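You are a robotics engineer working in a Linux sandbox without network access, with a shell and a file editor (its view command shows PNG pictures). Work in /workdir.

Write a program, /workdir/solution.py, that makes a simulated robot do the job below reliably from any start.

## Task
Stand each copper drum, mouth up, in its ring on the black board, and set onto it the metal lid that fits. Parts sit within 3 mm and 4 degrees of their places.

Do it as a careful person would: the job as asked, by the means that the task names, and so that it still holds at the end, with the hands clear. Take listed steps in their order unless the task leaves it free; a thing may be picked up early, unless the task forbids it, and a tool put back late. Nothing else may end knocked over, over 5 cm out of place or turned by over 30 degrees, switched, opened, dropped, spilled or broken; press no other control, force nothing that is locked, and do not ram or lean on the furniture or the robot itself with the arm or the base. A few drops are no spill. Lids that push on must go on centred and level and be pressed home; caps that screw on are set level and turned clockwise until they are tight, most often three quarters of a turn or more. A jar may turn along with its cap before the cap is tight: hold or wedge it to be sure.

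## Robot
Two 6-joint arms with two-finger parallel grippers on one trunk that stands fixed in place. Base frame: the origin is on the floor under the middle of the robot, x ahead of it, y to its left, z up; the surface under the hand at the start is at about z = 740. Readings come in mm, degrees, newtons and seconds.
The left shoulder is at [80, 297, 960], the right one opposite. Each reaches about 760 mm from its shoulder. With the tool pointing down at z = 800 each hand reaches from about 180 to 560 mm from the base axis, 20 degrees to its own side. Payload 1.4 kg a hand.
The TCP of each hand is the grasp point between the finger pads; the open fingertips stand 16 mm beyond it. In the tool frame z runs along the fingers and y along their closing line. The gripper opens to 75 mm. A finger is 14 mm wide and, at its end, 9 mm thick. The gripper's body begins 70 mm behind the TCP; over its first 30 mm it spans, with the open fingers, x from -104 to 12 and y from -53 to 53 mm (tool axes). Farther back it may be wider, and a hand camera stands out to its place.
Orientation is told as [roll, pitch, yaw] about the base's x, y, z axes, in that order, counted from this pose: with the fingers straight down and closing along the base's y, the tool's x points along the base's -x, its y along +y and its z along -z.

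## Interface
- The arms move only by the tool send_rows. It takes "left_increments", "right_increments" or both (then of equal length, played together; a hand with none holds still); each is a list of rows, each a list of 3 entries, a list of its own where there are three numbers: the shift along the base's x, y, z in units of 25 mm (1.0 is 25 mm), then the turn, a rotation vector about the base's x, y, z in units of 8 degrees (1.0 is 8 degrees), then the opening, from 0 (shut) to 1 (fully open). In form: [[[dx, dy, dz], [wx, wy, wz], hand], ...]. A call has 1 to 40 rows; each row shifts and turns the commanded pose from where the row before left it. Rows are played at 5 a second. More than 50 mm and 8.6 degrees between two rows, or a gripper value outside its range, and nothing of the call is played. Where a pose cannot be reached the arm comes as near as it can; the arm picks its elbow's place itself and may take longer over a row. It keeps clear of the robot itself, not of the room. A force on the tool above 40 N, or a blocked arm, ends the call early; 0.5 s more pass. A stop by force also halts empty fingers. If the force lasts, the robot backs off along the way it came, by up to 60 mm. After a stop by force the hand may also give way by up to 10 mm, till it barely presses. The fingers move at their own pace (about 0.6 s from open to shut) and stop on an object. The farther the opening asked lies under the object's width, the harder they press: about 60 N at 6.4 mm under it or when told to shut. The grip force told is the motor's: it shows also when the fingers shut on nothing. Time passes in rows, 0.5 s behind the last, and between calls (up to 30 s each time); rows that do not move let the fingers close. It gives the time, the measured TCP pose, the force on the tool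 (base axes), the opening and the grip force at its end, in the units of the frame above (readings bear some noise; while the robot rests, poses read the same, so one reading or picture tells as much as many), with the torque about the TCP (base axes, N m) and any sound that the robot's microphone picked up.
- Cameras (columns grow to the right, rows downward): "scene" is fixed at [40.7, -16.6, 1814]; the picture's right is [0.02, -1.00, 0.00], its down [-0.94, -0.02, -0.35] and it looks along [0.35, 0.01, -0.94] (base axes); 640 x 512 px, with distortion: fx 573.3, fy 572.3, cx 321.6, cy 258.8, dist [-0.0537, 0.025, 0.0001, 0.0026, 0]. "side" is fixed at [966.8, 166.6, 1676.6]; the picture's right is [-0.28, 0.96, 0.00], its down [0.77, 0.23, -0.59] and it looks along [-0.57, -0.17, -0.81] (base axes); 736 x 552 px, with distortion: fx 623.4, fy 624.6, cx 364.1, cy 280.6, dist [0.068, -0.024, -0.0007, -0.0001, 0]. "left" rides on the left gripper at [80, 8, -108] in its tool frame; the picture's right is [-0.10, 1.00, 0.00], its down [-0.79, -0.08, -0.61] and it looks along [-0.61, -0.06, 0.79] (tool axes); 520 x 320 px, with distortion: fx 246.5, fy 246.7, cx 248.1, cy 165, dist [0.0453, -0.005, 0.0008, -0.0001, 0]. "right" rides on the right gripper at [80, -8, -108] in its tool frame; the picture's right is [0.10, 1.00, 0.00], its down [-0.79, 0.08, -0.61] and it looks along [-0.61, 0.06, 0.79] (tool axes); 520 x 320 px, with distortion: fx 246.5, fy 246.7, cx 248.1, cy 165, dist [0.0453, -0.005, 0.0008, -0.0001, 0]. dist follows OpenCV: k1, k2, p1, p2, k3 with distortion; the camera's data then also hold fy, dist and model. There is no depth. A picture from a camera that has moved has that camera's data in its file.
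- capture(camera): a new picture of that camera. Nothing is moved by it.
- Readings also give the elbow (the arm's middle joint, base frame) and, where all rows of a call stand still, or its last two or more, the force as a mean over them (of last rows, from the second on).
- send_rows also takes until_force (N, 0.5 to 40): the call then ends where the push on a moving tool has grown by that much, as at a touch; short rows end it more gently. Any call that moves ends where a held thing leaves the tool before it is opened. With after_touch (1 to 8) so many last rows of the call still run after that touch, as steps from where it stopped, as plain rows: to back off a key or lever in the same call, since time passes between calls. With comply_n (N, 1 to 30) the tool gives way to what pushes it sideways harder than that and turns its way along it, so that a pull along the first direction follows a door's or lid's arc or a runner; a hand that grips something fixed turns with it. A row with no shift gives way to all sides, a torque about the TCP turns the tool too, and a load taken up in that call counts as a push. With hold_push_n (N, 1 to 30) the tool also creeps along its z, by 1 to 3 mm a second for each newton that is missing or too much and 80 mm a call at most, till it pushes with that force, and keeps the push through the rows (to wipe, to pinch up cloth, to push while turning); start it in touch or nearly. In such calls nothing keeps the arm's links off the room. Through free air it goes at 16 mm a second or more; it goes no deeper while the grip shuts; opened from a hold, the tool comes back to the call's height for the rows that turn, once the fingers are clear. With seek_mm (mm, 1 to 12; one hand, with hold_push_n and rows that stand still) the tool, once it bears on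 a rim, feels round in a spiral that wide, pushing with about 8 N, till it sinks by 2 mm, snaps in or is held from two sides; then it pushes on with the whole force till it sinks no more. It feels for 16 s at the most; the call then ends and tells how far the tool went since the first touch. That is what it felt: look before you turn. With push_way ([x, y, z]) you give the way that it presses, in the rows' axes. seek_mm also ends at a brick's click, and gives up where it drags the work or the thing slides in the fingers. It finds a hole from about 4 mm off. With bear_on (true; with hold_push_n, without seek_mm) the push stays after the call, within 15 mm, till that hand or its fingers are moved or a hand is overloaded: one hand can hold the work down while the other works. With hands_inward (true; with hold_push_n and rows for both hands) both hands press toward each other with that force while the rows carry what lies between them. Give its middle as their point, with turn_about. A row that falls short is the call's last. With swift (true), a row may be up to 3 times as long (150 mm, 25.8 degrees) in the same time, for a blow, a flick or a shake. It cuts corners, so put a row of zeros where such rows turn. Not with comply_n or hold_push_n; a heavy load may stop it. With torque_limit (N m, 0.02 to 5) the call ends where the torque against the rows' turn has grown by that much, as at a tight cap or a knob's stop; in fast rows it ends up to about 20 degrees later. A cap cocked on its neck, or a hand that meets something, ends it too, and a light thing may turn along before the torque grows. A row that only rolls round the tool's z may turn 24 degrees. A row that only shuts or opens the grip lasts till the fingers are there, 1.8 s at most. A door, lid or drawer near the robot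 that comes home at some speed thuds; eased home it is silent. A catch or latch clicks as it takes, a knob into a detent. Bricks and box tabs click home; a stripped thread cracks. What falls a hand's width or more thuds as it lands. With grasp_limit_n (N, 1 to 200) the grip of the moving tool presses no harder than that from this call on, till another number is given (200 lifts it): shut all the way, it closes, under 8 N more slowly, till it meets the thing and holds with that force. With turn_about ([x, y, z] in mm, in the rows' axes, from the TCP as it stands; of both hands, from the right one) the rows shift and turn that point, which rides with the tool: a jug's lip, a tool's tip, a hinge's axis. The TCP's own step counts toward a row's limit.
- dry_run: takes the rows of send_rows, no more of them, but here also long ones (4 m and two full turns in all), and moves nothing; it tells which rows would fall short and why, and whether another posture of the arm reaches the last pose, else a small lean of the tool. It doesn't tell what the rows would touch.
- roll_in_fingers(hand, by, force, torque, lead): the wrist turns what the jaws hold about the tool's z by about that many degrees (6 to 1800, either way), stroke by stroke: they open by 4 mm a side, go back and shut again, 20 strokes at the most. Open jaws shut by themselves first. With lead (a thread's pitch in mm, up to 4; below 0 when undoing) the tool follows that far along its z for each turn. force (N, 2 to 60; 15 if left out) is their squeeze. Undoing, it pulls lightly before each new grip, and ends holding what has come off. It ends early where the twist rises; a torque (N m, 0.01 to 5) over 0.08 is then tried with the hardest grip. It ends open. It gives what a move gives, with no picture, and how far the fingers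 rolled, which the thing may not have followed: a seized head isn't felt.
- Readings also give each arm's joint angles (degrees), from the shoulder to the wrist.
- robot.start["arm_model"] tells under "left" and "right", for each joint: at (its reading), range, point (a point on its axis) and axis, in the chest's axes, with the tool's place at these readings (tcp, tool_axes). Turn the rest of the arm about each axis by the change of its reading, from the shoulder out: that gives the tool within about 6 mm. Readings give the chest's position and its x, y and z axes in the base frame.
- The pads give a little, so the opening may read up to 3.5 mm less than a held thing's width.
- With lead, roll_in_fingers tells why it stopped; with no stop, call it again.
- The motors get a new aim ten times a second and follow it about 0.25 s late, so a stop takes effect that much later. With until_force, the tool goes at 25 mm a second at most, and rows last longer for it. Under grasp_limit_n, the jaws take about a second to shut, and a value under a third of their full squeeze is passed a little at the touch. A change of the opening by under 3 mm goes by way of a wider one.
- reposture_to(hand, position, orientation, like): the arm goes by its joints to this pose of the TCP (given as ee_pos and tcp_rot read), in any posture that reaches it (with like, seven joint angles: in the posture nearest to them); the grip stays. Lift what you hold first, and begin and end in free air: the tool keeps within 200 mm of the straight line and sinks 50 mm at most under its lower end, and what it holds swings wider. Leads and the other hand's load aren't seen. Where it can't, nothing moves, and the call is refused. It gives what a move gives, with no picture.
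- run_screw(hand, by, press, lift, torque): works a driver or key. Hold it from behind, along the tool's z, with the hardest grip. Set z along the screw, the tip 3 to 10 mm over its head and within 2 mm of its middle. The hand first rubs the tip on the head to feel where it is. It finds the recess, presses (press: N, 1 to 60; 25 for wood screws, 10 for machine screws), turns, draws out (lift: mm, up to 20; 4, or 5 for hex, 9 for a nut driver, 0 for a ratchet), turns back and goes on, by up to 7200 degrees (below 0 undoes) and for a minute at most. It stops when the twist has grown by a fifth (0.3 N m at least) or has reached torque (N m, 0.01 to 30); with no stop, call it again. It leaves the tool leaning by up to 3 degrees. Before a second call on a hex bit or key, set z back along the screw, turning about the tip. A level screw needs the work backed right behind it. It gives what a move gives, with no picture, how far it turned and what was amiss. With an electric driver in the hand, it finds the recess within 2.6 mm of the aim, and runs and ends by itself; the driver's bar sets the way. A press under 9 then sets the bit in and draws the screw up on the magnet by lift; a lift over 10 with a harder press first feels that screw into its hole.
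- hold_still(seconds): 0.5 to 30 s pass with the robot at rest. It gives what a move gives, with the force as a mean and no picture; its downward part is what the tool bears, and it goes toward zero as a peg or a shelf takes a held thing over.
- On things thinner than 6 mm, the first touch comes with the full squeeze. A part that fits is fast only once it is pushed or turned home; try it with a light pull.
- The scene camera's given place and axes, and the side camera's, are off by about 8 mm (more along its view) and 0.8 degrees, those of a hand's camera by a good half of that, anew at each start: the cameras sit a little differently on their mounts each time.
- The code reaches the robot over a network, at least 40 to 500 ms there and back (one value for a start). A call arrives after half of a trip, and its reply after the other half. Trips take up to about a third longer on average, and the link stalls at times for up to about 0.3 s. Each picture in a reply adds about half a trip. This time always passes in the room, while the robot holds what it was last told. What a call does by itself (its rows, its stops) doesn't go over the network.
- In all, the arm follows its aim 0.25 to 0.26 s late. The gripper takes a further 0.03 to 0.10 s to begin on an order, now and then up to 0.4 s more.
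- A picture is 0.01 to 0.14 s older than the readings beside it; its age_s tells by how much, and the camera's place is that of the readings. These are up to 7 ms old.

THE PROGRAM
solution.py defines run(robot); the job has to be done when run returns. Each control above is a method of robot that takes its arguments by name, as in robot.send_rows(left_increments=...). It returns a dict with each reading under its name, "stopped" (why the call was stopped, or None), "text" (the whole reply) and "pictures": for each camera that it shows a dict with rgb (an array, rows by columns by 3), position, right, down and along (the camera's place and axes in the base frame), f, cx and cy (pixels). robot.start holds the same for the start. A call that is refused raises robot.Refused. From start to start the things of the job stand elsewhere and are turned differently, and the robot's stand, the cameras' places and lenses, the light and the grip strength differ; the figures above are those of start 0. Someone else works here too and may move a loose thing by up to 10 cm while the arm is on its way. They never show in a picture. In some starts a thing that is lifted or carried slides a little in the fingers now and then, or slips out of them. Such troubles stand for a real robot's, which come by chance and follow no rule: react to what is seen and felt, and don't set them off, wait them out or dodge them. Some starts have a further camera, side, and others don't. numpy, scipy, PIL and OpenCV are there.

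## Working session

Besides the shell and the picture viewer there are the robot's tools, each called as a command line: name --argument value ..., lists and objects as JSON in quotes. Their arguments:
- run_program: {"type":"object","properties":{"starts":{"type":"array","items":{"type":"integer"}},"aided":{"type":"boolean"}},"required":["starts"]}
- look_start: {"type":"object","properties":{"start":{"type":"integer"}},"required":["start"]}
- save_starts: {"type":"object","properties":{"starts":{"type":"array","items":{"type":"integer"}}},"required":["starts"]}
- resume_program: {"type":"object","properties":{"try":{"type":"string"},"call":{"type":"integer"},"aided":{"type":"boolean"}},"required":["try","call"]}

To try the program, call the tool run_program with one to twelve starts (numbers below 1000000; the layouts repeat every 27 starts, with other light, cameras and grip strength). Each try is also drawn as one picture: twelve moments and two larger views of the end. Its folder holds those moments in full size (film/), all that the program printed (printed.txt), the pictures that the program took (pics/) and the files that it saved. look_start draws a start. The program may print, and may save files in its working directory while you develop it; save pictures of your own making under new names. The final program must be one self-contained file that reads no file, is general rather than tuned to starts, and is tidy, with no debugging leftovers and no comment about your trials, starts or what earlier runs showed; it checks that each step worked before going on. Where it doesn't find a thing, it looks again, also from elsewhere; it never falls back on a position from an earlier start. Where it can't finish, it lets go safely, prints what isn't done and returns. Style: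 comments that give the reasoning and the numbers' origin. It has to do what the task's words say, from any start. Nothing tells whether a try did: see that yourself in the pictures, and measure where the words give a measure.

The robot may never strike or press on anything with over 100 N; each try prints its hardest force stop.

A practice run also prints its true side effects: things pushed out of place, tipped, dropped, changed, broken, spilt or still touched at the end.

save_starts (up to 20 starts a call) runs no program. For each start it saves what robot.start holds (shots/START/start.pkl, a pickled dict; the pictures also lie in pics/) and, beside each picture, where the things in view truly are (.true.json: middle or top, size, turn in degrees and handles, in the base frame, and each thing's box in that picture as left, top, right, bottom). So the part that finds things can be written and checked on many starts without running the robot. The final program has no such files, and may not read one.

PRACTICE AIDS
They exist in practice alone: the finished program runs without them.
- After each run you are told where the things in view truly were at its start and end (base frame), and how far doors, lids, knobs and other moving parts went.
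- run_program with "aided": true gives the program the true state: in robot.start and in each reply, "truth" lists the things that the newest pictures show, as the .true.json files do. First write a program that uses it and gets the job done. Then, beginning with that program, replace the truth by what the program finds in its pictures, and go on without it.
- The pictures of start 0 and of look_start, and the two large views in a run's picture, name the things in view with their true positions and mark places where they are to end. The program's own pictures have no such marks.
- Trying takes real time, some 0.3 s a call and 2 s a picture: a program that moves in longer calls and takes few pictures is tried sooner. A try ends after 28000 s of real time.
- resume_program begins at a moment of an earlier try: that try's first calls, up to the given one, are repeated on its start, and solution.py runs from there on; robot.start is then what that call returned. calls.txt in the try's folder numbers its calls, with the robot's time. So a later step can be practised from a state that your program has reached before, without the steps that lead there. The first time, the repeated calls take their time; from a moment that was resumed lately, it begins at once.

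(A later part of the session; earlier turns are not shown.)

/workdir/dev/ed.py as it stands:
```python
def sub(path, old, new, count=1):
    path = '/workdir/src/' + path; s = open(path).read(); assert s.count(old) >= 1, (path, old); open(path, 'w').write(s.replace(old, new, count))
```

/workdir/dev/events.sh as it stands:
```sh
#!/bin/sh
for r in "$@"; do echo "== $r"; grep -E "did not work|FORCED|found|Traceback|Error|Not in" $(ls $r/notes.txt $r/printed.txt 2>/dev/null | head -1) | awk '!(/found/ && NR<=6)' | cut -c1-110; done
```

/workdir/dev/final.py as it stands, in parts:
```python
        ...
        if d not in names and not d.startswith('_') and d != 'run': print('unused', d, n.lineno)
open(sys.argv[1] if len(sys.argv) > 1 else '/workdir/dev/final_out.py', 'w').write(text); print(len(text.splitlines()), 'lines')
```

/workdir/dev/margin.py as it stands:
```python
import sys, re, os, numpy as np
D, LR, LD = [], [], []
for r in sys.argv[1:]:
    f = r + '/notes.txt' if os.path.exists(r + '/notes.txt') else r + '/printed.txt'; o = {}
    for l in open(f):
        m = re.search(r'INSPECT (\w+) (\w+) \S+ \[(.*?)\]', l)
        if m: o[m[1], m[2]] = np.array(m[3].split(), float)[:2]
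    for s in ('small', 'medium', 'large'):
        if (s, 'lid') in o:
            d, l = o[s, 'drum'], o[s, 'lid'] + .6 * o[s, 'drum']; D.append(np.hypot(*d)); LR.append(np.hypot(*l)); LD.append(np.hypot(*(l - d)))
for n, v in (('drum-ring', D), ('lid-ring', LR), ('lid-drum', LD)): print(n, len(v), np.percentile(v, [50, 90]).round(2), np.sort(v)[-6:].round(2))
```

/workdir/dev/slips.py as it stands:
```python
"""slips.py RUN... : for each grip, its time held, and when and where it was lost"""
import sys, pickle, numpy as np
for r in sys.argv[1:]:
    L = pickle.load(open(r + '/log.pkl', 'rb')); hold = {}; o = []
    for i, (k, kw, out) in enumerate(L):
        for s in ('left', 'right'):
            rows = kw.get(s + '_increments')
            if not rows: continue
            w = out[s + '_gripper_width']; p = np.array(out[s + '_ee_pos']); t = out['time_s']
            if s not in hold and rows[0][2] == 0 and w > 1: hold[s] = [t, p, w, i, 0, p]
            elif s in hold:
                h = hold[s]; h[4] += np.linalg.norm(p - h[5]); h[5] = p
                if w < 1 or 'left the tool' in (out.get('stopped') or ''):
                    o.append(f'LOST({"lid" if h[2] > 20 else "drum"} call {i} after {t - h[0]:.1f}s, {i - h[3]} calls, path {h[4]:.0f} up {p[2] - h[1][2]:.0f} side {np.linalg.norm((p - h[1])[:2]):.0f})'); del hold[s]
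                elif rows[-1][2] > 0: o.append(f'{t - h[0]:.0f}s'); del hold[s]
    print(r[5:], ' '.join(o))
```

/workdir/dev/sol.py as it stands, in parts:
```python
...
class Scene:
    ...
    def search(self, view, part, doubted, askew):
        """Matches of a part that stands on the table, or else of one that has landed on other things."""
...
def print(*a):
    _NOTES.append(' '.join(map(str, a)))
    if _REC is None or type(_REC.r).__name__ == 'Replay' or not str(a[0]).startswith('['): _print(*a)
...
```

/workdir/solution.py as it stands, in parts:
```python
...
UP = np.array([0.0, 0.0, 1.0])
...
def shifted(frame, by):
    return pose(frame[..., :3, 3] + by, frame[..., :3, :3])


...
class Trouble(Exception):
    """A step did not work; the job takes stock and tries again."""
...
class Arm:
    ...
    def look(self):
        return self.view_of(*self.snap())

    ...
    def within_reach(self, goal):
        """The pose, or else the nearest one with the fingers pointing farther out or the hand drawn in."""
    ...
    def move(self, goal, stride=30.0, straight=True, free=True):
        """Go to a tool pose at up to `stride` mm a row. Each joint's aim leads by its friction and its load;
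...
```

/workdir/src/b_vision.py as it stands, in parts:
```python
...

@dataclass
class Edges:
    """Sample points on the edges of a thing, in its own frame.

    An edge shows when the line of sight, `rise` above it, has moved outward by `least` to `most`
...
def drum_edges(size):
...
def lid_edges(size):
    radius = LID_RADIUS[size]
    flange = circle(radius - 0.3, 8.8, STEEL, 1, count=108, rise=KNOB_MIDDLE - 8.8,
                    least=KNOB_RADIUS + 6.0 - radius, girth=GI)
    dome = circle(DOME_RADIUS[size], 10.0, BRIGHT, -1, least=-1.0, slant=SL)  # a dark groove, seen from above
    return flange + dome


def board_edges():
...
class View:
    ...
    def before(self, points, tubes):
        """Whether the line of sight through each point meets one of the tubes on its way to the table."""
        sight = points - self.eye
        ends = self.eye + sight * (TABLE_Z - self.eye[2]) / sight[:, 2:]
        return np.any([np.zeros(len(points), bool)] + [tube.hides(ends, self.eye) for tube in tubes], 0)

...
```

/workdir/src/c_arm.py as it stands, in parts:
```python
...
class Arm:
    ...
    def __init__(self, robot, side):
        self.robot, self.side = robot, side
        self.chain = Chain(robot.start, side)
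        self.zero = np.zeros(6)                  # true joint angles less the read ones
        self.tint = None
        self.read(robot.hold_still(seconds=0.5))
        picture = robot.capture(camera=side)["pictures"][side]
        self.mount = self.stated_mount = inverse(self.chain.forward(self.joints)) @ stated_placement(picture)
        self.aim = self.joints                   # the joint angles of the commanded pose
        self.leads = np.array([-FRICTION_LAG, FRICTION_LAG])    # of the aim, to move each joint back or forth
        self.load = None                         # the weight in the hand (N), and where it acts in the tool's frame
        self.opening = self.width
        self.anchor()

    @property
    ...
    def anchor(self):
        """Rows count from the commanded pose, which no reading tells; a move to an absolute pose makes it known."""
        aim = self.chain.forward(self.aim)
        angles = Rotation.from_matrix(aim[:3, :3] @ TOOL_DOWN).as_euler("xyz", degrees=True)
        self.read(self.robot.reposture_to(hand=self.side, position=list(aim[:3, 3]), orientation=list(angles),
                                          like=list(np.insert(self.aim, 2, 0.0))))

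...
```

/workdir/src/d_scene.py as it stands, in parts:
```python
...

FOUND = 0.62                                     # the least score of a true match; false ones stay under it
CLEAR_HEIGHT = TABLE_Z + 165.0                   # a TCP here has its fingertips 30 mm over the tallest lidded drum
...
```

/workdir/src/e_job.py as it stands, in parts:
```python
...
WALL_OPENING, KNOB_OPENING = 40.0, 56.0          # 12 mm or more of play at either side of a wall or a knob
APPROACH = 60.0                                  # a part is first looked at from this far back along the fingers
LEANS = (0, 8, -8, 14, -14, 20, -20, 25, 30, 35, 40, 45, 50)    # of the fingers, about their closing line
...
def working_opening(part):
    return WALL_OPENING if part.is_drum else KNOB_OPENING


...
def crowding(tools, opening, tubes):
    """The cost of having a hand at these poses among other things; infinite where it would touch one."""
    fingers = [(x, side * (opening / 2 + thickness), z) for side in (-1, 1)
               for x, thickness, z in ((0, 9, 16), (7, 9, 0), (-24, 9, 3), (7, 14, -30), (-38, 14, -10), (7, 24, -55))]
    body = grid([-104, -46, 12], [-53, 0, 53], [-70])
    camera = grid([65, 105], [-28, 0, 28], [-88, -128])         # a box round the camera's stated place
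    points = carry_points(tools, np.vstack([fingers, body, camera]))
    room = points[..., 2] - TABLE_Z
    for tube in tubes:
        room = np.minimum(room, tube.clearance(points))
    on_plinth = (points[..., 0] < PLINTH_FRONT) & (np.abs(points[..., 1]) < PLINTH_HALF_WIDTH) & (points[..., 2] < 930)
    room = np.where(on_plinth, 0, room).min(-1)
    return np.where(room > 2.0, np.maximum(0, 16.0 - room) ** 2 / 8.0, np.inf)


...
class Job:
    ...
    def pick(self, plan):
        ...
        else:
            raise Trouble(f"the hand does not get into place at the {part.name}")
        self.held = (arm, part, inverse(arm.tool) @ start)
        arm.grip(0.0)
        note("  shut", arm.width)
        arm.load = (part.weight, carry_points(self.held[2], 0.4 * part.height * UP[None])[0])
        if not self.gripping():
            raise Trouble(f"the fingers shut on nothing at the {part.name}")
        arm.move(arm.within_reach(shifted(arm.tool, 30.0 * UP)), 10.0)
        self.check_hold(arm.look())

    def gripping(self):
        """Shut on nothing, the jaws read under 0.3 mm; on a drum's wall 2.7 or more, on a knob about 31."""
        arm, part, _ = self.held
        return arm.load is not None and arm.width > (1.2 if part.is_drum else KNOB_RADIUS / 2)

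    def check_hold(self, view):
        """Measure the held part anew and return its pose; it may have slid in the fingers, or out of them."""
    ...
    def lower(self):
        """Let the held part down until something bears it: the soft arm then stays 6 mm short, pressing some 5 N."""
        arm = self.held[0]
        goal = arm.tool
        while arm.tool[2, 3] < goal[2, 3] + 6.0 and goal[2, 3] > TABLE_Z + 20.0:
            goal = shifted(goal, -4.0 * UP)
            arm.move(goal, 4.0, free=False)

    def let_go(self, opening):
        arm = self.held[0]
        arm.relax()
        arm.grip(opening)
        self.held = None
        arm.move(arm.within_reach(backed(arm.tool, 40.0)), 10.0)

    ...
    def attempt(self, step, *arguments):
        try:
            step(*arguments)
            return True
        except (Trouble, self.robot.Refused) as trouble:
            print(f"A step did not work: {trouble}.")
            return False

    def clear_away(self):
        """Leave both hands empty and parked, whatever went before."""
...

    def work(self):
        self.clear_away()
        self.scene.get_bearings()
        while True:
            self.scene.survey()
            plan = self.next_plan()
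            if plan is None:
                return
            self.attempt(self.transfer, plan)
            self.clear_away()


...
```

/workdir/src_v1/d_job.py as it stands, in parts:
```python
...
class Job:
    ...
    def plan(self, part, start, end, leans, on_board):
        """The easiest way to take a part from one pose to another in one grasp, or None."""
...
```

```bash
cd /workdir && cat > /tmp/e.py <<'EOF'
import sys; sys.path.insert(0, '/workdir/dev')
from ed import sub
sub('b_vision.py', ', girth=GI)', ')')
sub('b_vision.py', 'slant=SL)  # a dark groove, seen from above', 'slant=50.0)      # a dark groove only from above')
EOF
python3 /tmp/e.py; ./build.sh; python3 dev/final.py; sed -n '/^def drum_edges/,/^def board_edges/p' src/b_vision.py; grep -n "#" dev/final_out.py | grep -iE "start|run|trial|tried|earlier|was |were " | cut -c1-160
```

```text
1378 lines
def drum_edges(size):
    radius, height = DRUM_RADIUS[size], DRUM_HEIGHT[size]
    rim = circle(radius - 2.05, height - 1.6, BRIGHT, RIDGE, slant=60.0)        # from the side, it is a broad band
    near_lip = circle(radius - 0.1, height - 2.4, COPPER, -1, rise=-8.0, most=-5.0, girth=1.3)
    far_lip = circle(radius - 0.9, height - 1.55, STEEL, 1, most=0.0, girth=1.0)
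    foot = circle(radius - 2.85, 11.7, COPPER, 1, rise=height - 11.7, least=12.0, girth=9.0)
    floor = circle(radius - 5.75, 6.5, BRIGHT, 1, rise=height - 6.5, most=-1.5)
    return rim + near_lip + far_lip + foot + floor


def lid_edges(size):
    radius = LID_RADIUS[size]
    flange = circle(radius - 0.3, 8.8, STEEL, 1, count=108, rise=KNOB_MIDDLE - 8.8,
                    least=KNOB_RADIUS + 6.0 - radius)
    dome = circle(DOME_RADIUS[size], 10.0, BRIGHT, -1, least=-1.0, slant=50.0)      # a dark groove only from above
    return flange + dome


def board_edges():
26:# The parts' dimensions, measured in close pictures. Tuples run small, medium, large.
276:        self.tried = []                          # (arm, tool pose) of the grasps that were tried on it
477:SHOULDER, ELBOW, WRIST_PITCH, WRIST_ROLL = 0, 2, 3, 5           # of the six joints, counted from the trunk
1110:    for tried_arm, tried in part.tried:                         # what did not work is not simply repeated
```

run_program --starts '[1031,1032,1035,1037,1038,1039,1040,1041,1070]'

```text
start 1031: the program ran to its end; ended at 531 s after 262 calls; force stops 0; side effects: none; picture: runs/019_start1031/film.png
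truly, at the start (base frame, mm): small sample drum middle [372.0, 143.0, 766.0], turned 157.0 degrees; small sample lid middle [494.0, -319.0, 764.0], turned -92.0 degrees; medium sample drum middle [581.0, 8.0, 770.0], turned -33.0 degrees; medium sample lid middle [408.0, -648.0, 764.0], turned 7.0 degrees; large sample drum middle [512.0, -169.0, 774.0], turned -93.0 degrees; large sample lid middle [547.0, -519.0, 764.0], turned -90.0 degrees
truly, at the end (base frame, mm): small sample drum middle [337.0, -108.0, 774.0], turned -159.0 degrees; small sample lid middle [336.0, -107.0, 817.0], turned -56.0 degrees; medium sample drum middle [337.0, -231.0, 778.0], turned -144.0 degrees; medium sample lid middle [337.0, -231.0, 825.0], turned -29.0 degrees; large sample drum middle [337.0, -370.0, 782.0], turned -155.0 degrees; large sample lid middle [337.0, -370.0, 833.0], turned -174.0 degrees
A step did not work: the small drum is not to be seen in the hand.
A step did not work: the right arm stopped in row 6 (right hand): the held thing left the tool; the commanded pose is now the measured one.
All drums stand in their rings with their lids on.
cpu 80.23303585699999

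start 1032: the program ran to its end; ended at 419 s after 209 calls; force stops 0; side effects: none; picture: runs/019_start1032/film.png
truly, at the start (base frame, mm): small sample drum middle [322.0, 58.0, 766.0], turned -172.0 degrees; small sample lid middle [474.0, -296.0, 764.0], turned -108.0 degrees; medium sample drum middle [495.0, -27.0, 770.0], turned -54.0 degrees; medium sample lid middle [326.0, -505.0, 764.0], turned -179.0 degrees; large sample drum middle [470.0, -140.0, 774.0], turned -90.0 degrees; large sample lid middle [569.0, -452.0, 764.0], turned -52.0 degrees; leaflet middle [762.0, -210.0, 873.0], turned -90.0 degrees
truly, at the end (base frame, mm): small sample drum middle [303.0, -71.0, 774.0], turned -162.0 degrees; small sample lid middle [302.0, -70.0, 817.0], turned -95.0 degrees; medium sample drum middle [301.0, -197.0, 778.0], turned -163.0 degrees; medium sample lid middle [301.0, -197.0, 825.0], turned -133.0 degrees; large sample drum middle [303.0, -334.0, 782.0], turned -151.0 degrees; large sample lid middle [304.0, -335.0, 833.0], turned -154.0 degrees
All drums stand in their rings with their lids on.
cpu 50.534743783

start 1035: the program ran to its end; ended at 462 s after 271 calls; force stops 0; side effects: none; picture: runs/019_start1035/film.png
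truly, at the start (base frame, mm): small sample drum middle [327.0, 102.0, 766.0], turned -20.0 degrees; small sample lid middle [529.0, -282.0, 764.0], turned -90.0 degrees; medium sample drum middle [557.0, 128.0, 770.0], turned 51.0 degrees; medium sample lid middle [464.0, -609.0, 764.0], turned 145.0 degrees; large sample drum middle [540.0, -140.0, 774.0], turned -90.0 degrees; large sample lid middle [589.0, -420.0, 764.0], turned -63.0 degrees
truly, at the end (base frame, mm): small sample drum middle [373.0, -73.0, 774.0], turned 12.0 degrees; small sample lid middle [372.0, -73.0, 817.0], turned -130.0 degrees; medium sample drum middle [372.0, -196.0, 778.0], turned -10.0 degrees; medium sample lid middle [372.0, -196.0, 825.0], turned -65.0 degrees; large sample drum middle [374.0, -334.0, 782.0], turned -72.0 degrees; large sample lid middle [374.0, -334.0, 833.0], turned 57.0 degrees
All drums stand in their rings with their lids on.
cpu 79.150779424

start 1037: the program ran to its end; ended at 489 s after 276 calls; force stops 0; side effects: none; picture: runs/019_start1037/film.png
truly, at the start (base frame, mm): small sample drum middle [404.0, 150.0, 766.0], turned 132.0 degrees; small sample lid middle [526.0, -356.0, 764.0], turned -108.0 degrees; medium sample drum middle [626.0, 58.0, 770.0], turned 102.0 degrees; medium sample lid middle [395.0, -592.0, 764.0], turned -126.0 degrees; large sample drum middle [534.0, -131.0, 774.0], turned -91.0 degrees; large sample lid middle [610.0, -516.0, 764.0], turned 69.0 degrees
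truly, at the end (base frame, mm): small sample drum middle [373.0, -70.0, 774.0], turned 152.0 degrees; small sample lid middle [373.0, -71.0, 817.0], turned -118.0 degrees; medium sample drum middle [374.0, -196.0, 778.0], turned 23.0 degrees; medium sample lid middle [373.0, -196.0, 825.0], turned -74.0 degrees; large sample drum middle [372.0, -334.0, 782.0], turned -13.0 degrees; large sample lid middle [371.0, -334.0, 833.0], turned 28.0 degrees
A step did not work: the large drum is not where it was seen.
All drums stand in their rings with their lids on.
cpu 88.428015721

start 1038: the program ran to its end; ended at 364 s after 208 calls; force stops 0; side effects: none; picture: runs/019_start1038/film.png
truly, at the start (base frame, mm): small sample drum middle [355.0, 95.0, 766.0], turned 156.0 degrees; small sample lid middle [505.0, -283.0, 764.0], turned -88.0 degrees; medium sample drum middle [488.0, 180.0, 770.0], turned -133.0 degrees; medium sample lid middle [328.0, -515.0, 764.0], turned -17.0 degrees; large sample drum middle [505.0, -105.0, 774.0], turned -90.0 degrees; large sample lid middle [568.0, -478.0, 764.0], turned -41.0 degrees
truly, at the end (base frame, mm): small sample drum middle [337.0, -37.0, 774.0], turned -172.0 degrees; small sample lid middle [336.0, -36.0, 817.0], turned -74.0 degrees; medium sample drum middle [336.0, -161.0, 778.0], turned -91.0 degrees; medium sample lid middle [337.0, -161.0, 825.0], turned 33.0 degrees; large sample drum middle [337.0, -299.0, 782.0], turned -78.0 degrees; large sample lid middle [337.0, -299.0, 833.0], turned 79.0 degrees
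All drums stand in their rings with their lids on.
cpu 50.483719699

start 1039: the program ran to its end; ended at 400 s after 226 calls; force stops 0; side effects: none; picture: runs/019_start1039/film.png
truly, at the start (base frame, mm): small sample drum middle [306.0, 109.0, 766.0], turned 28.0 degrees; small sample lid middle [455.0, -294.0, 764.0], turned -95.0 degrees; medium sample drum middle [500.0, 35.0, 770.0], turned -125.0 degrees; medium sample lid middle [288.0, -589.0, 764.0], turned 49.0 degrees; large sample drum middle [470.0, -140.0, 774.0], turned -90.0 degrees; large sample lid middle [534.0, -451.0, 764.0], turned 27.0 degrees
truly, at the end (base frame, mm): small sample drum middle [302.0, -73.0, 774.0], turned 38.0 degrees; small sample lid middle [301.0, -72.0, 817.0], turned -85.0 degrees; medium sample drum middle [302.0, -196.0, 778.0], turned 84.0 degrees; medium sample lid middle [302.0, -197.0, 825.0], turned 109.0 degrees; large sample drum middle [302.0, -336.0, 782.0], turned -131.0 degrees; large sample lid middle [302.0, -336.0, 833.0], turned -53.0 degrees
All drums stand in their rings with their lids on.
cpu 54.833222527000004

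start 1040: the program ran to its end; ended at 693 s after 314 calls; force stops 0; side effects: none; picture: runs/019_start1040/film.png
truly, at the start (base frame, mm): small sample drum middle [439.0, 122.0, 766.0], turned 37.0 degrees; small sample lid middle [530.0, -334.0, 764.0], turned -75.0 degrees; medium sample drum middle [624.0, 39.0, 770.0], turned -113.0 degrees; medium sample lid middle [466.0, -592.0, 764.0], turned -38.0 degrees; large sample drum middle [540.0, -140.0, 774.0], turned -90.0 degrees; large sample lid middle [636.0, -506.0, 764.0], turned -129.0 degrees
truly, at the end (base frame, mm): small sample drum middle [372.0, -71.0, 774.0], turned 50.0 degrees; small sample lid middle [372.0, -72.0, 817.0], turned -138.0 degrees; medium sample drum middle [373.0, -197.0, 778.0], turned 146.0 degrees; medium sample lid middle [373.0, -196.0, 825.0], turned -97.0 degrees; large sample drum middle [372.0, -336.0, 782.0], turned -54.0 degrees; large sample lid middle [371.0, -335.0, 833.0], turned -130.0 degrees
A step did not work: the right arm stopped in row 5 (right hand): the held thing left the tool; the commanded pose is now the measured one.
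A step did not work: the right arm stopped in row 1 (right hand): the held thing left the tool; the commanded pose is now the measured one.
A step did not work: the right arm stopped in row 6 (right hand): the held thing left the tool; the commanded pose is now the measured one.
A step did not work: the right arm stopped in row 16 (right hand): the held thing left the tool; the commanded pose is now the measured one.
All drums stand in their rings with their lids on.
cpu 90.982603044

start 1041: the program ran to its end; ended at 409 s after 232 calls; force stops 0; side effects: none; picture: runs/019_start1041/film.png
truly, at the start (base frame, mm): small sample drum middle [304.0, 78.0, 766.0], turned -75.0 degrees; small sample lid middle [529.0, -282.0, 764.0], turned -90.0 degrees; medium sample drum middle [525.0, 120.0, 770.0], turned -85.0 degrees; medium sample lid middle [320.0, -500.0, 764.0], turned 27.0 degrees; large sample drum middle [540.0, -140.0, 774.0], turned -90.0 degrees; large sample lid middle [578.0, -396.0, 764.0], turned -120.0 degrees
truly, at the end (base frame, mm): small sample drum middle [373.0, -72.0, 774.0], turned -137.0 degrees; small sample lid middle [374.0, -72.0, 817.0], turned -20.0 degrees; medium sample drum middle [371.0, -196.0, 778.0], turned -161.0 degrees; medium sample lid middle [372.0, -196.0, 825.0], turned 77.0 degrees; large sample drum middle [373.0, -334.0, 782.0], turned -60.0 degrees; large sample lid middle [374.0, -334.0, 833.0], turned -10.0 degrees
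All drums stand in their rings with their lids on.
cpu 60.536327494

start 1070: the program ran to its end; ended at 509 s after 269 calls; force stops 0; side effects: none; picture: runs/019_start1070/film.png
truly, at the start (base frame, mm): small sample drum middle [361.0, 68.0, 766.0], turned 175.0 degrees; small sample lid middle [599.0, -349.0, 764.0], turned -76.0 degrees; medium sample drum middle [515.0, 113.0, 770.0], turned -49.0 degrees; medium sample lid middle [464.0, -573.0, 764.0], turned 9.0 degrees; large sample drum middle [589.0, -106.0, 774.0], turned -117.0 degrees; large sample lid middle [666.0, -520.0, 764.0], turned -45.0 degrees
truly, at the end (base frame, mm): small sample drum middle [409.0, -107.0, 774.0], turned 106.0 degrees; small sample lid middle [408.0, -108.0, 817.0], turned -46.0 degrees; medium sample drum middle [408.0, -232.0, 778.0], turned -178.0 degrees; medium sample lid middle [407.0, -232.0, 825.0], turned -41.0 degrees; large sample drum middle [408.0, -368.0, 782.0], turned 104.0 degrees; large sample lid middle [408.0, -369.0, 833.0], turned -136.0 degrees
All drums stand in their rings with their lids on.
cpu 65.049331103
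```

```bash
cd /workdir && dev/events.sh runs/019_start1031 runs/019_start1040; python3 dev/slips.py runs/019_*; python3 dev/margin.py runs/019_*; grep -E "PLAN|STOPPED|held|shut|found" runs/019_start1040/notes.txt | awk '/PLAN large lid/{f=1} f' | cut -c1-150 | head -50;  cat runs/019_*/notes.txt | grep -E " see " | awk '{for(i=1;i<=NF;i++) if($i=="see"){print $(i+4), $(i+3), $(i+1), $(i+2)}}' | sort -n | head -8
```

```text
== runs/019_start1031
A step did not work: the small drum is not to be seen in the hand.
[130 p 42]   found small drum 0.89 [384.9 143.1 740. ] 0.0
A step did not work: the right arm stopped in row 6 (right hand): the held thing left the tool; the commanded 
[236 p 75]   found small lid 0.94 [ 500.3 -319.   740. ] 0.0
== runs/019_start1040
A step did not work: the right arm stopped in row 5 (right hand): the held thing left the tool; the commanded 
[ 50 p 18]   found large drum 0.92 [ 534.7 -124.9  740. ] 0.0
A step did not work: the right arm stopped in row 1 (right hand): the held thing left the tool; the commanded 
[184 p 57]   found large lid 0.94 [ 648.3 -494.3  740. ] 0.0
A step did not work: the right arm stopped in row 6 (right hand): the held thing left the tool; the commanded 
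[259 p 79]   found medium lid 0.94 [ 483.5 -579.7  740. ] 0.0
A step did not work: the right arm stopped in row 16 (right hand): the held thing left the tool; the commanded
[305 p 94]   found small lid 0.83 [377.8 -63.8 776.2] 1.11
019_start1031 24s 21s 24s LOST(drum call 121 after 2.0s, 1 calls, path 34 up 34 side 3) 28s 22s 23s LOST(lid call 229 after 3.0s, 1 calls, path 28 up 28 side 0) 19s
019_start1032 27s 28s 22s 25s 22s 22s
019_start1035 35s 17s 24s 23s 21s 10s 22s 16s
019_start1037 36s 21s 21s 19s 12s 16s 26s 20s
019_start1038 23s 28s 25s 27s 19s 18s
019_start1039 25s 31s 28s 28s 20s 28s
019_start1040 LOST(drum call 44 after 5.9s, 3 calls, path 81 up 81 side 5) 22s 25s 26s 21s LOST(lid call 176 after 5.0s, 3 calls, path 81 up 81 side 5) 21s 30s LOST(lid call 252 after 2.8s, 1 calls, path 32 up 32 side 2) 25s LOST(lid call 298 after 10.3s, 4 calls, path 454 up 160 side 301)
019_start1041 27s 18s 24s 19s 20s 19s 18s
019_start1070 32s 20s 23s 24s 23s 24s 19s 22s
drum-ring 27 [1.14 1.54] [1.51 1.53 1.53 1.56 1.71 1.91]
lid-ring 27 [0.91 1.65] [1.41 1.54 1.56 1.8  1.95 2.18]
lid-drum 27 [0.67 1.15] [1.06 1.08 1.11 1.21 1.42 1.45]
[157 p 51] PLAN large lid right [ 651.9 -490.4  740. ] [ 0.  0. 41.] lean 40 -20.0 -30.0 40.0 [ 380. -485.  740.] False
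[173 p 55]   shut 31.0
[175 p 56]   held 0.81 0.95 58 31.0 [-0.1  0.2  0.7 -0.6 -1.5  0. ] tcp in part [ 1.7 -0.3 38.1]
[177 p 56] STOPPED stopped in row 1 (right hand): the held thing left the tool; the commanded pose is now the measured one
A step did not work: the right arm stopped in row 1 (right hand): the held thing left the tool; the commanded pose is now the measured one.
[184 p 57]   found large lid 0.94 [ 648.3 -494.3  740. ] 0.0
[184 p 57] PLAN large lid right [ 648.3 -494.3  740. ] [ 0.  0. 41.] lean 40 10.0 -30.0 43.0 [ 380. -485.  740.] False
[193 p 60]   shut 30.9
[195 p 61]   held 0.77 0.9 60 30.9 [ 0.9  1.2  0.3  0.6 -1.9  0. ] tcp in part [-0.7 -0.2 39.3]
[199 p 62]   held 0.85 1.0 57 30.9 [-0.6  0.2 -0.1  1.4  2.7 -0. ] tcp in part [-2.1 -0.1 39.4]
[209 p 63] PLAN large lid right [ 380. -485.  740.] [ 0.  0. 41.] lean 0 -30.0 0.0 0.0 [ 383.7 -326.8  809. ] True
[217 p 66]   shut 30.7
[219 p 67]   held 0.86 0.95 112 30.7 [ 0.5  0.3  0.8  0.   0.1 -0. ] tcp in part [-0.8 -0.2 39.5]
[222 p 68]   held 0.88 0.96 112 30.7 [ 0.   0.  -0.   0.1 -0.   0. ] tcp in part [-0.8 -0.2 39.6]
[226 p 69]   held 0.83 0.91 112 30.7 [ 0.  -0.  -0.  -0.  -0.1  0. ] tcp in part [-0.7 -0.1 39.6]
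[228 p 70]   held 0.84 0.93 110 30.7 [ 1.9  0.1  0.1  0.2 -2.6  0. ] tcp in part [-0.9 -0.1 39.6]
[230 p 71]   held 0.82 0.91 110 30.7 [ 0.   0.  -0.   0.1 -0.1  0. ] tcp in part [-0.8 -0.1 39.6]
[232 p 72]   held 0.82 0.91 110 30.7 [-0.  -0.  -0.1 -0.1  0.1  0. ] tcp in part [-0.8 -0.1 39.6]
[234 p 73]   held 0.83 0.92 110 30.7 [ 0.1  0.   0.   0.  -0.1  0. ] tcp in part [-0.9 -0.1 39.6]
[242 p 75] PLAN medium lid right [ 483.7 -580.5  740. ] [ 0.  0. 41.] lean 0 -140.0 10.0 2.5 [ 380.2 -188.2  801. ] True
[251 p 78]   shut 30.9
[252 p 78] STOPPED stopped in row 6 (right hand): the held thing left the tool; the commanded pose is now the measured one
A step did not work: the right arm stopped in row 6 (right hand): the held thing left the tool; the commanded pose is now the measured one.
[259 p 79]   found medium lid 0.94 [ 483.5 -579.7  740. ] 0.0
[259 p 79] PLAN medium lid right [ 483.5 -579.7  740. ] [ 0.  0. 41.] lean 0 70.0 10.0 2.6 [ 380.2 -188.2  801. ] True
[267 p 82]   shut 31.0
[269 p 83]   held 0.92 1.0 112 31.0 [ 0.4 -0.1  0.8  0.1 -0.   0. ] tcp in part [-0.3 -0.1 40.2]
[273 p 84]   held 0.92 1.0 112 30.9 [-0.4 -0.3  0.  -0.3  0.2  0. ] tcp in part [-0.1 -0.1 40.2]
[276 p 85]   held 0.91 0.99 112 30.9 [ 0.  -0.   0.1  0.1 -0.2  0. ] tcp in part [ 0.1 -0.1 40.2]
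[278 p 86]   held 0.92 1.0 112 30.9 [-0.  -0.   0.1 -0.  -0.   0. ] tcp in part [ 0.1 -0.1 40.1]
[286 p 88] PLAN small lid right [ 540.5 -321.4  740. ] [ 0.  0. 41.] lean 0 70.0 10.0 1.3 [376.5 -62.8 793. ] True
[294 p 91]   shut 30.7
[296 p 92]   held 0.92 1.0 118 30.2 [  0.1  -0.3 -20.8  -0.3   0.2   0. ] tcp in part [-0.3  0.1 61.3]
[298 p 92] STOPPED stopped in row 16 (right hand): the held thing left the tool; the commanded pose is now the measured one
A step did not work: the right arm stopped in row 16 (right hand): the held thing left the tool; the commanded pose is now the measured one.
[305 p 94]   found small lid 0.83 [377.8 -63.8 776.2] 1.11
[305 p 94] PLAN small lid right [377.8 -63.8 776.2] [ 0.  0. 41.] lean 0 120.0 10.0 13.9 [376.5 -62.8 793. ] True
0.14 0.08 large drum
0.7 0.5 medium drum
0.71 0.51 medium drum
0.71 0.62 medium drum
0.72 0.64 large drum
0.73 0.6 medium drum
0.73 0.64 medium drum
0.75 0.58 medium drum
```

```bash
cd /workdir && cat > dev/slides.py <<'EOF'
import sys, re, os, numpy as np
rows = []
for r in sys.argv[1:]:
    f = r + '/notes.txt' if os.path.exists(r + '/notes.txt') else r + '/printed.txt'; cur = None
    for l in open(f):
        m = re.search(r'PLAN (\w+) (\w+) .*?\] \[(.*?)\] lean (\S+)', l)
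        if m: cur = dict(run=r[5:], name=m[1] + ' ' + m[2], g=np.array(m[3].split(), float), lean=m[4], t=[], w=[], end='ok'); rows.append(cur)
        m = re.search(r'held (\S+) (\S+) \d+ (\S+) .* tcp in part \[(.*?)\]', l)
        if m and cur and float(m[2]) > .5 and float(m[3]) > 1.2: cur['t'].append(np.array(m[4].split(), float)); cur['w'].append(m[3])
        if cur and ('left the tool' in l or 'not to be seen in the hand' in l): cur['end'] = 'LOST'
        if cur and 'FORCED DROP' in l: cur['forced'] = 1
print(len(rows))
for c in rows:
    if not c['t'] or c.get('forced'): continue
    z = np.array(c['t'])[:, 2] - c['g'][2]
    if z.max() > 5 or c['end'] != 'ok': print(c['run'], c['name'], 'lean', c['lean'], c['end'], z.round(1)[:7], c['w'][0], c['w'][-1])
EOF
python3 dev/slides.py runs/01[1-9]_*
```

```text
520
011_start2 large lid lean -8 LOST [-0.2] 30.9 30.9
011_start2 medium lid lean 0 LOST [-0.4] 30.7 30.7
011_start8 small drum lean 0 LOST [-2.1] 5.1 5.1
011_start8 large lid lean -20 ok [0.2 0.6 5.4 5.4 5.4 5.4 5.4] 30.7 30.6
012_start13 large drum lean 0 LOST [-2.3] 4.0 4.0
012_start15 medium drum lean 8 LOST [1.6] 4.5 4.5
013_start19 large lid lean 20 LOST [1.8] 30.8 30.8
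013_start22 medium drum lean 20 LOST [0.] 3.3 3.3
013_start22 medium lid lean 0 LOST [-1.1] 30.9 30.9
013_start22 medium lid lean 0 LOST [-1.5] 30.9 30.9
013_start22 small lid lean -8 LOST [0.4] 31.0 31.0
014_start203 medium lid lean 0 LOST [1.] 30.4 30.4
015_start210 large lid lean 0 ok [-0.1 -0.1 -0.2  5.   5.1] 30.9 30.8
017_start1036 small lid lean 0 ok [1.5 6.6 6.8 6.7] 30.9 30.3
018_start233 small drum lean 0 LOST [-0.3] 5.0 5.0
018_start233 large lid lean 45 LOST [1.2] 30.7 30.7
018_start233 large lid lean 0 ok [-0.5  7.5  7.7  7.6  7.7] 31.1 30.3
019_start1040 large drum lean 0 LOST [-5.9] 3.9 3.9
019_start1040 large lid lean 40 LOST [-2.9] 31.0 31.0
019_start1040 small lid lean 0 LOST [20.3] 30.2 30.2
```

```bash
cd /workdir && cat >> dev/slides.py <<'EOF'
for k in ('drum', 'lid'):
    d = np.array([c['t'][0] - c['g'] for c in rows if c['t'] and k in c['name']]); n = np.linalg.norm(d, axis=1)
    print(k, len(d), np.sort(n)[-8:].round(1), d[np.argsort(n)[-4:]].round(1).tolist())
EOF
python3 dev/slides.py runs/01[2-9]_* | tail -2
```

```text
drum 213 [3.5 4.1 4.5 4.6 5.5 5.6 6.  6.3] [[3.6, -1.9, -3.7], [0.8, 1.4, -5.4], [-1.2, -1.0, -5.8], [2.2, -0.6, -5.9]]
lid 191 [ 3.4  3.5  3.7  3.8  3.8  4.5  5.4 20.3] [[2.4, -0.0, -3.0], [-1.8, -0.1, -4.1], [1.0, -0.2, -5.3], [-0.3, 0.1, 20.3]]
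```

```bash
cd /workdir && cat > /tmp/e.py <<'EOF'
import sys; sys.path.insert(0, '/workdir/dev')
from ed import sub
sub('e_job.py', '''        arm.move(arm.within_reach(shifted(arm.tool, 30.0 * UP)), 10.0)
        self.check_hold(arm.look())
''', '''        arm.move(arm.within_reach(shifted(arm.tool, 30.0 * UP)), 10.0)
        held = self.check_hold(arm.look())
        if np.linalg.norm((held @ plan.grasp - arm.tool)[:3, 3]) > MOST_SLIDE:
            self.lower()
            self.let_go(working_opening(part))
            raise Trouble(f"the {part.name} slid in the fingers and was set back")
''')
sub('e_job.py', '''APPROACH = 60.0 ''', '''MOST_SLIDE = 10.0                                # half of the 20 mm by which the fingers overlap a wall or a knob
APPROACH = 60.0 ''')
EOF
python3 /tmp/e.py; cat > dev/slide.py <<'EOF'

# ======== practice test: each part's first grip counts as slid
_pk = Job.pick
def _pk2(self, plan):
    global MOST_SLIDE
    MOST_SLIDE = -1.0 if len(plan.part.tried) == 1 else 10.0
    _pk(self, plan)
Job.pick = _pk2
EOF
./build.sh && cat dev/slide.py >> solution.py; python3 dev/final.py
```

```text
1383 lines
```

run_program --starts '[230,231]' --aided true

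```text
start 230: the program ran to its end; ended at 835 s after 422 calls; force stops 0; side effects: none; picture: runs/020_start230/film.png
truly, at the start (base frame, mm): small sample drum middle [439.0, 122.0, 766.0], turned 37.0 degrees; small sample lid middle [530.0, -334.0, 764.0], turned -75.0 degrees; medium sample drum middle [624.0, 39.0, 770.0], turned -113.0 degrees; medium sample lid middle [466.0, -592.0, 764.0], turned -38.0 degrees; large sample drum middle [540.0, -140.0, 774.0], turned -90.0 degrees; large sample lid middle [636.0, -506.0, 764.0], turned -129.0 degrees
truly, at the end (base frame, mm): small sample drum middle [371.0, -71.0, 774.0], turned 70.0 degrees; small sample lid middle [371.0, -71.0, 817.0], turned 15.0 degrees; medium sample drum middle [372.0, -194.0, 778.0], turned 168.0 degrees; medium sample lid middle [372.0, -195.0, 825.0], turned -99.0 degrees; large sample drum middle [372.0, -333.0, 782.0], turned 178.0 degrees; large sample lid middle [373.0, -333.0, 833.0], turned -138.0 degrees
A step did not work: the large drum is not where it was seen.
A step did not work: the medium drum slid in the fingers and was set back.
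A step did not work: the small drum slid in the fingers and was set back.
A step did not work: the large lid slid in the fingers and was set back.
A step did not work: the medium lid slid in the fingers and was set back.
A step did not work: the small lid slid in the fingers and was set back.
All drums stand in their rings with their lids on.
cpu 115.420671697

start 231: the program ran to its end; ended at 930 s after 426 calls; force stops 0; side effects: none; picture: runs/020_start231/film.png
truly, at the start (base frame, mm): small sample drum middle [304.0, 78.0, 766.0], turned -75.0 degrees; small sample lid middle [529.0, -282.0, 764.0], turned -90.0 degrees; medium sample drum middle [525.0, 120.0, 770.0], turned -85.0 degrees; medium sample lid middle [320.0, -500.0, 764.0], turned 27.0 degrees; large sample drum middle [540.0, -140.0, 774.0], turned -90.0 degrees; large sample lid middle [578.0, -396.0, 764.0], turned -120.0 degrees
truly, at the end (base frame, mm): small sample drum middle [373.0, -70.0, 774.0], turned -46.0 degrees; small sample lid middle [373.0, -71.0, 817.0], turned -21.0 degrees; medium sample drum middle [371.0, -196.0, 778.0], turned -164.0 degrees; medium sample lid middle [371.0, -197.0, 825.0], turned 47.0 degrees; large sample drum middle [371.0, -335.0, 782.0], turned -132.0 degrees; large sample lid middle [370.0, -335.0, 833.0], turned -150.0 degrees
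A step did not work: the large drum is not where it was seen.
A step did not work: the medium drum slid in the fingers and was set back.
A step did not work: the small drum slid in the fingers and was set back.
A step did not work: the large lid slid in the fingers and was set back.
A step did not work: the medium lid slid in the fingers and was set back.
A step did not work: the small lid slid in the fingers and was set back.
All drums stand in their rings with their lids on.
cpu 103.490598738
```

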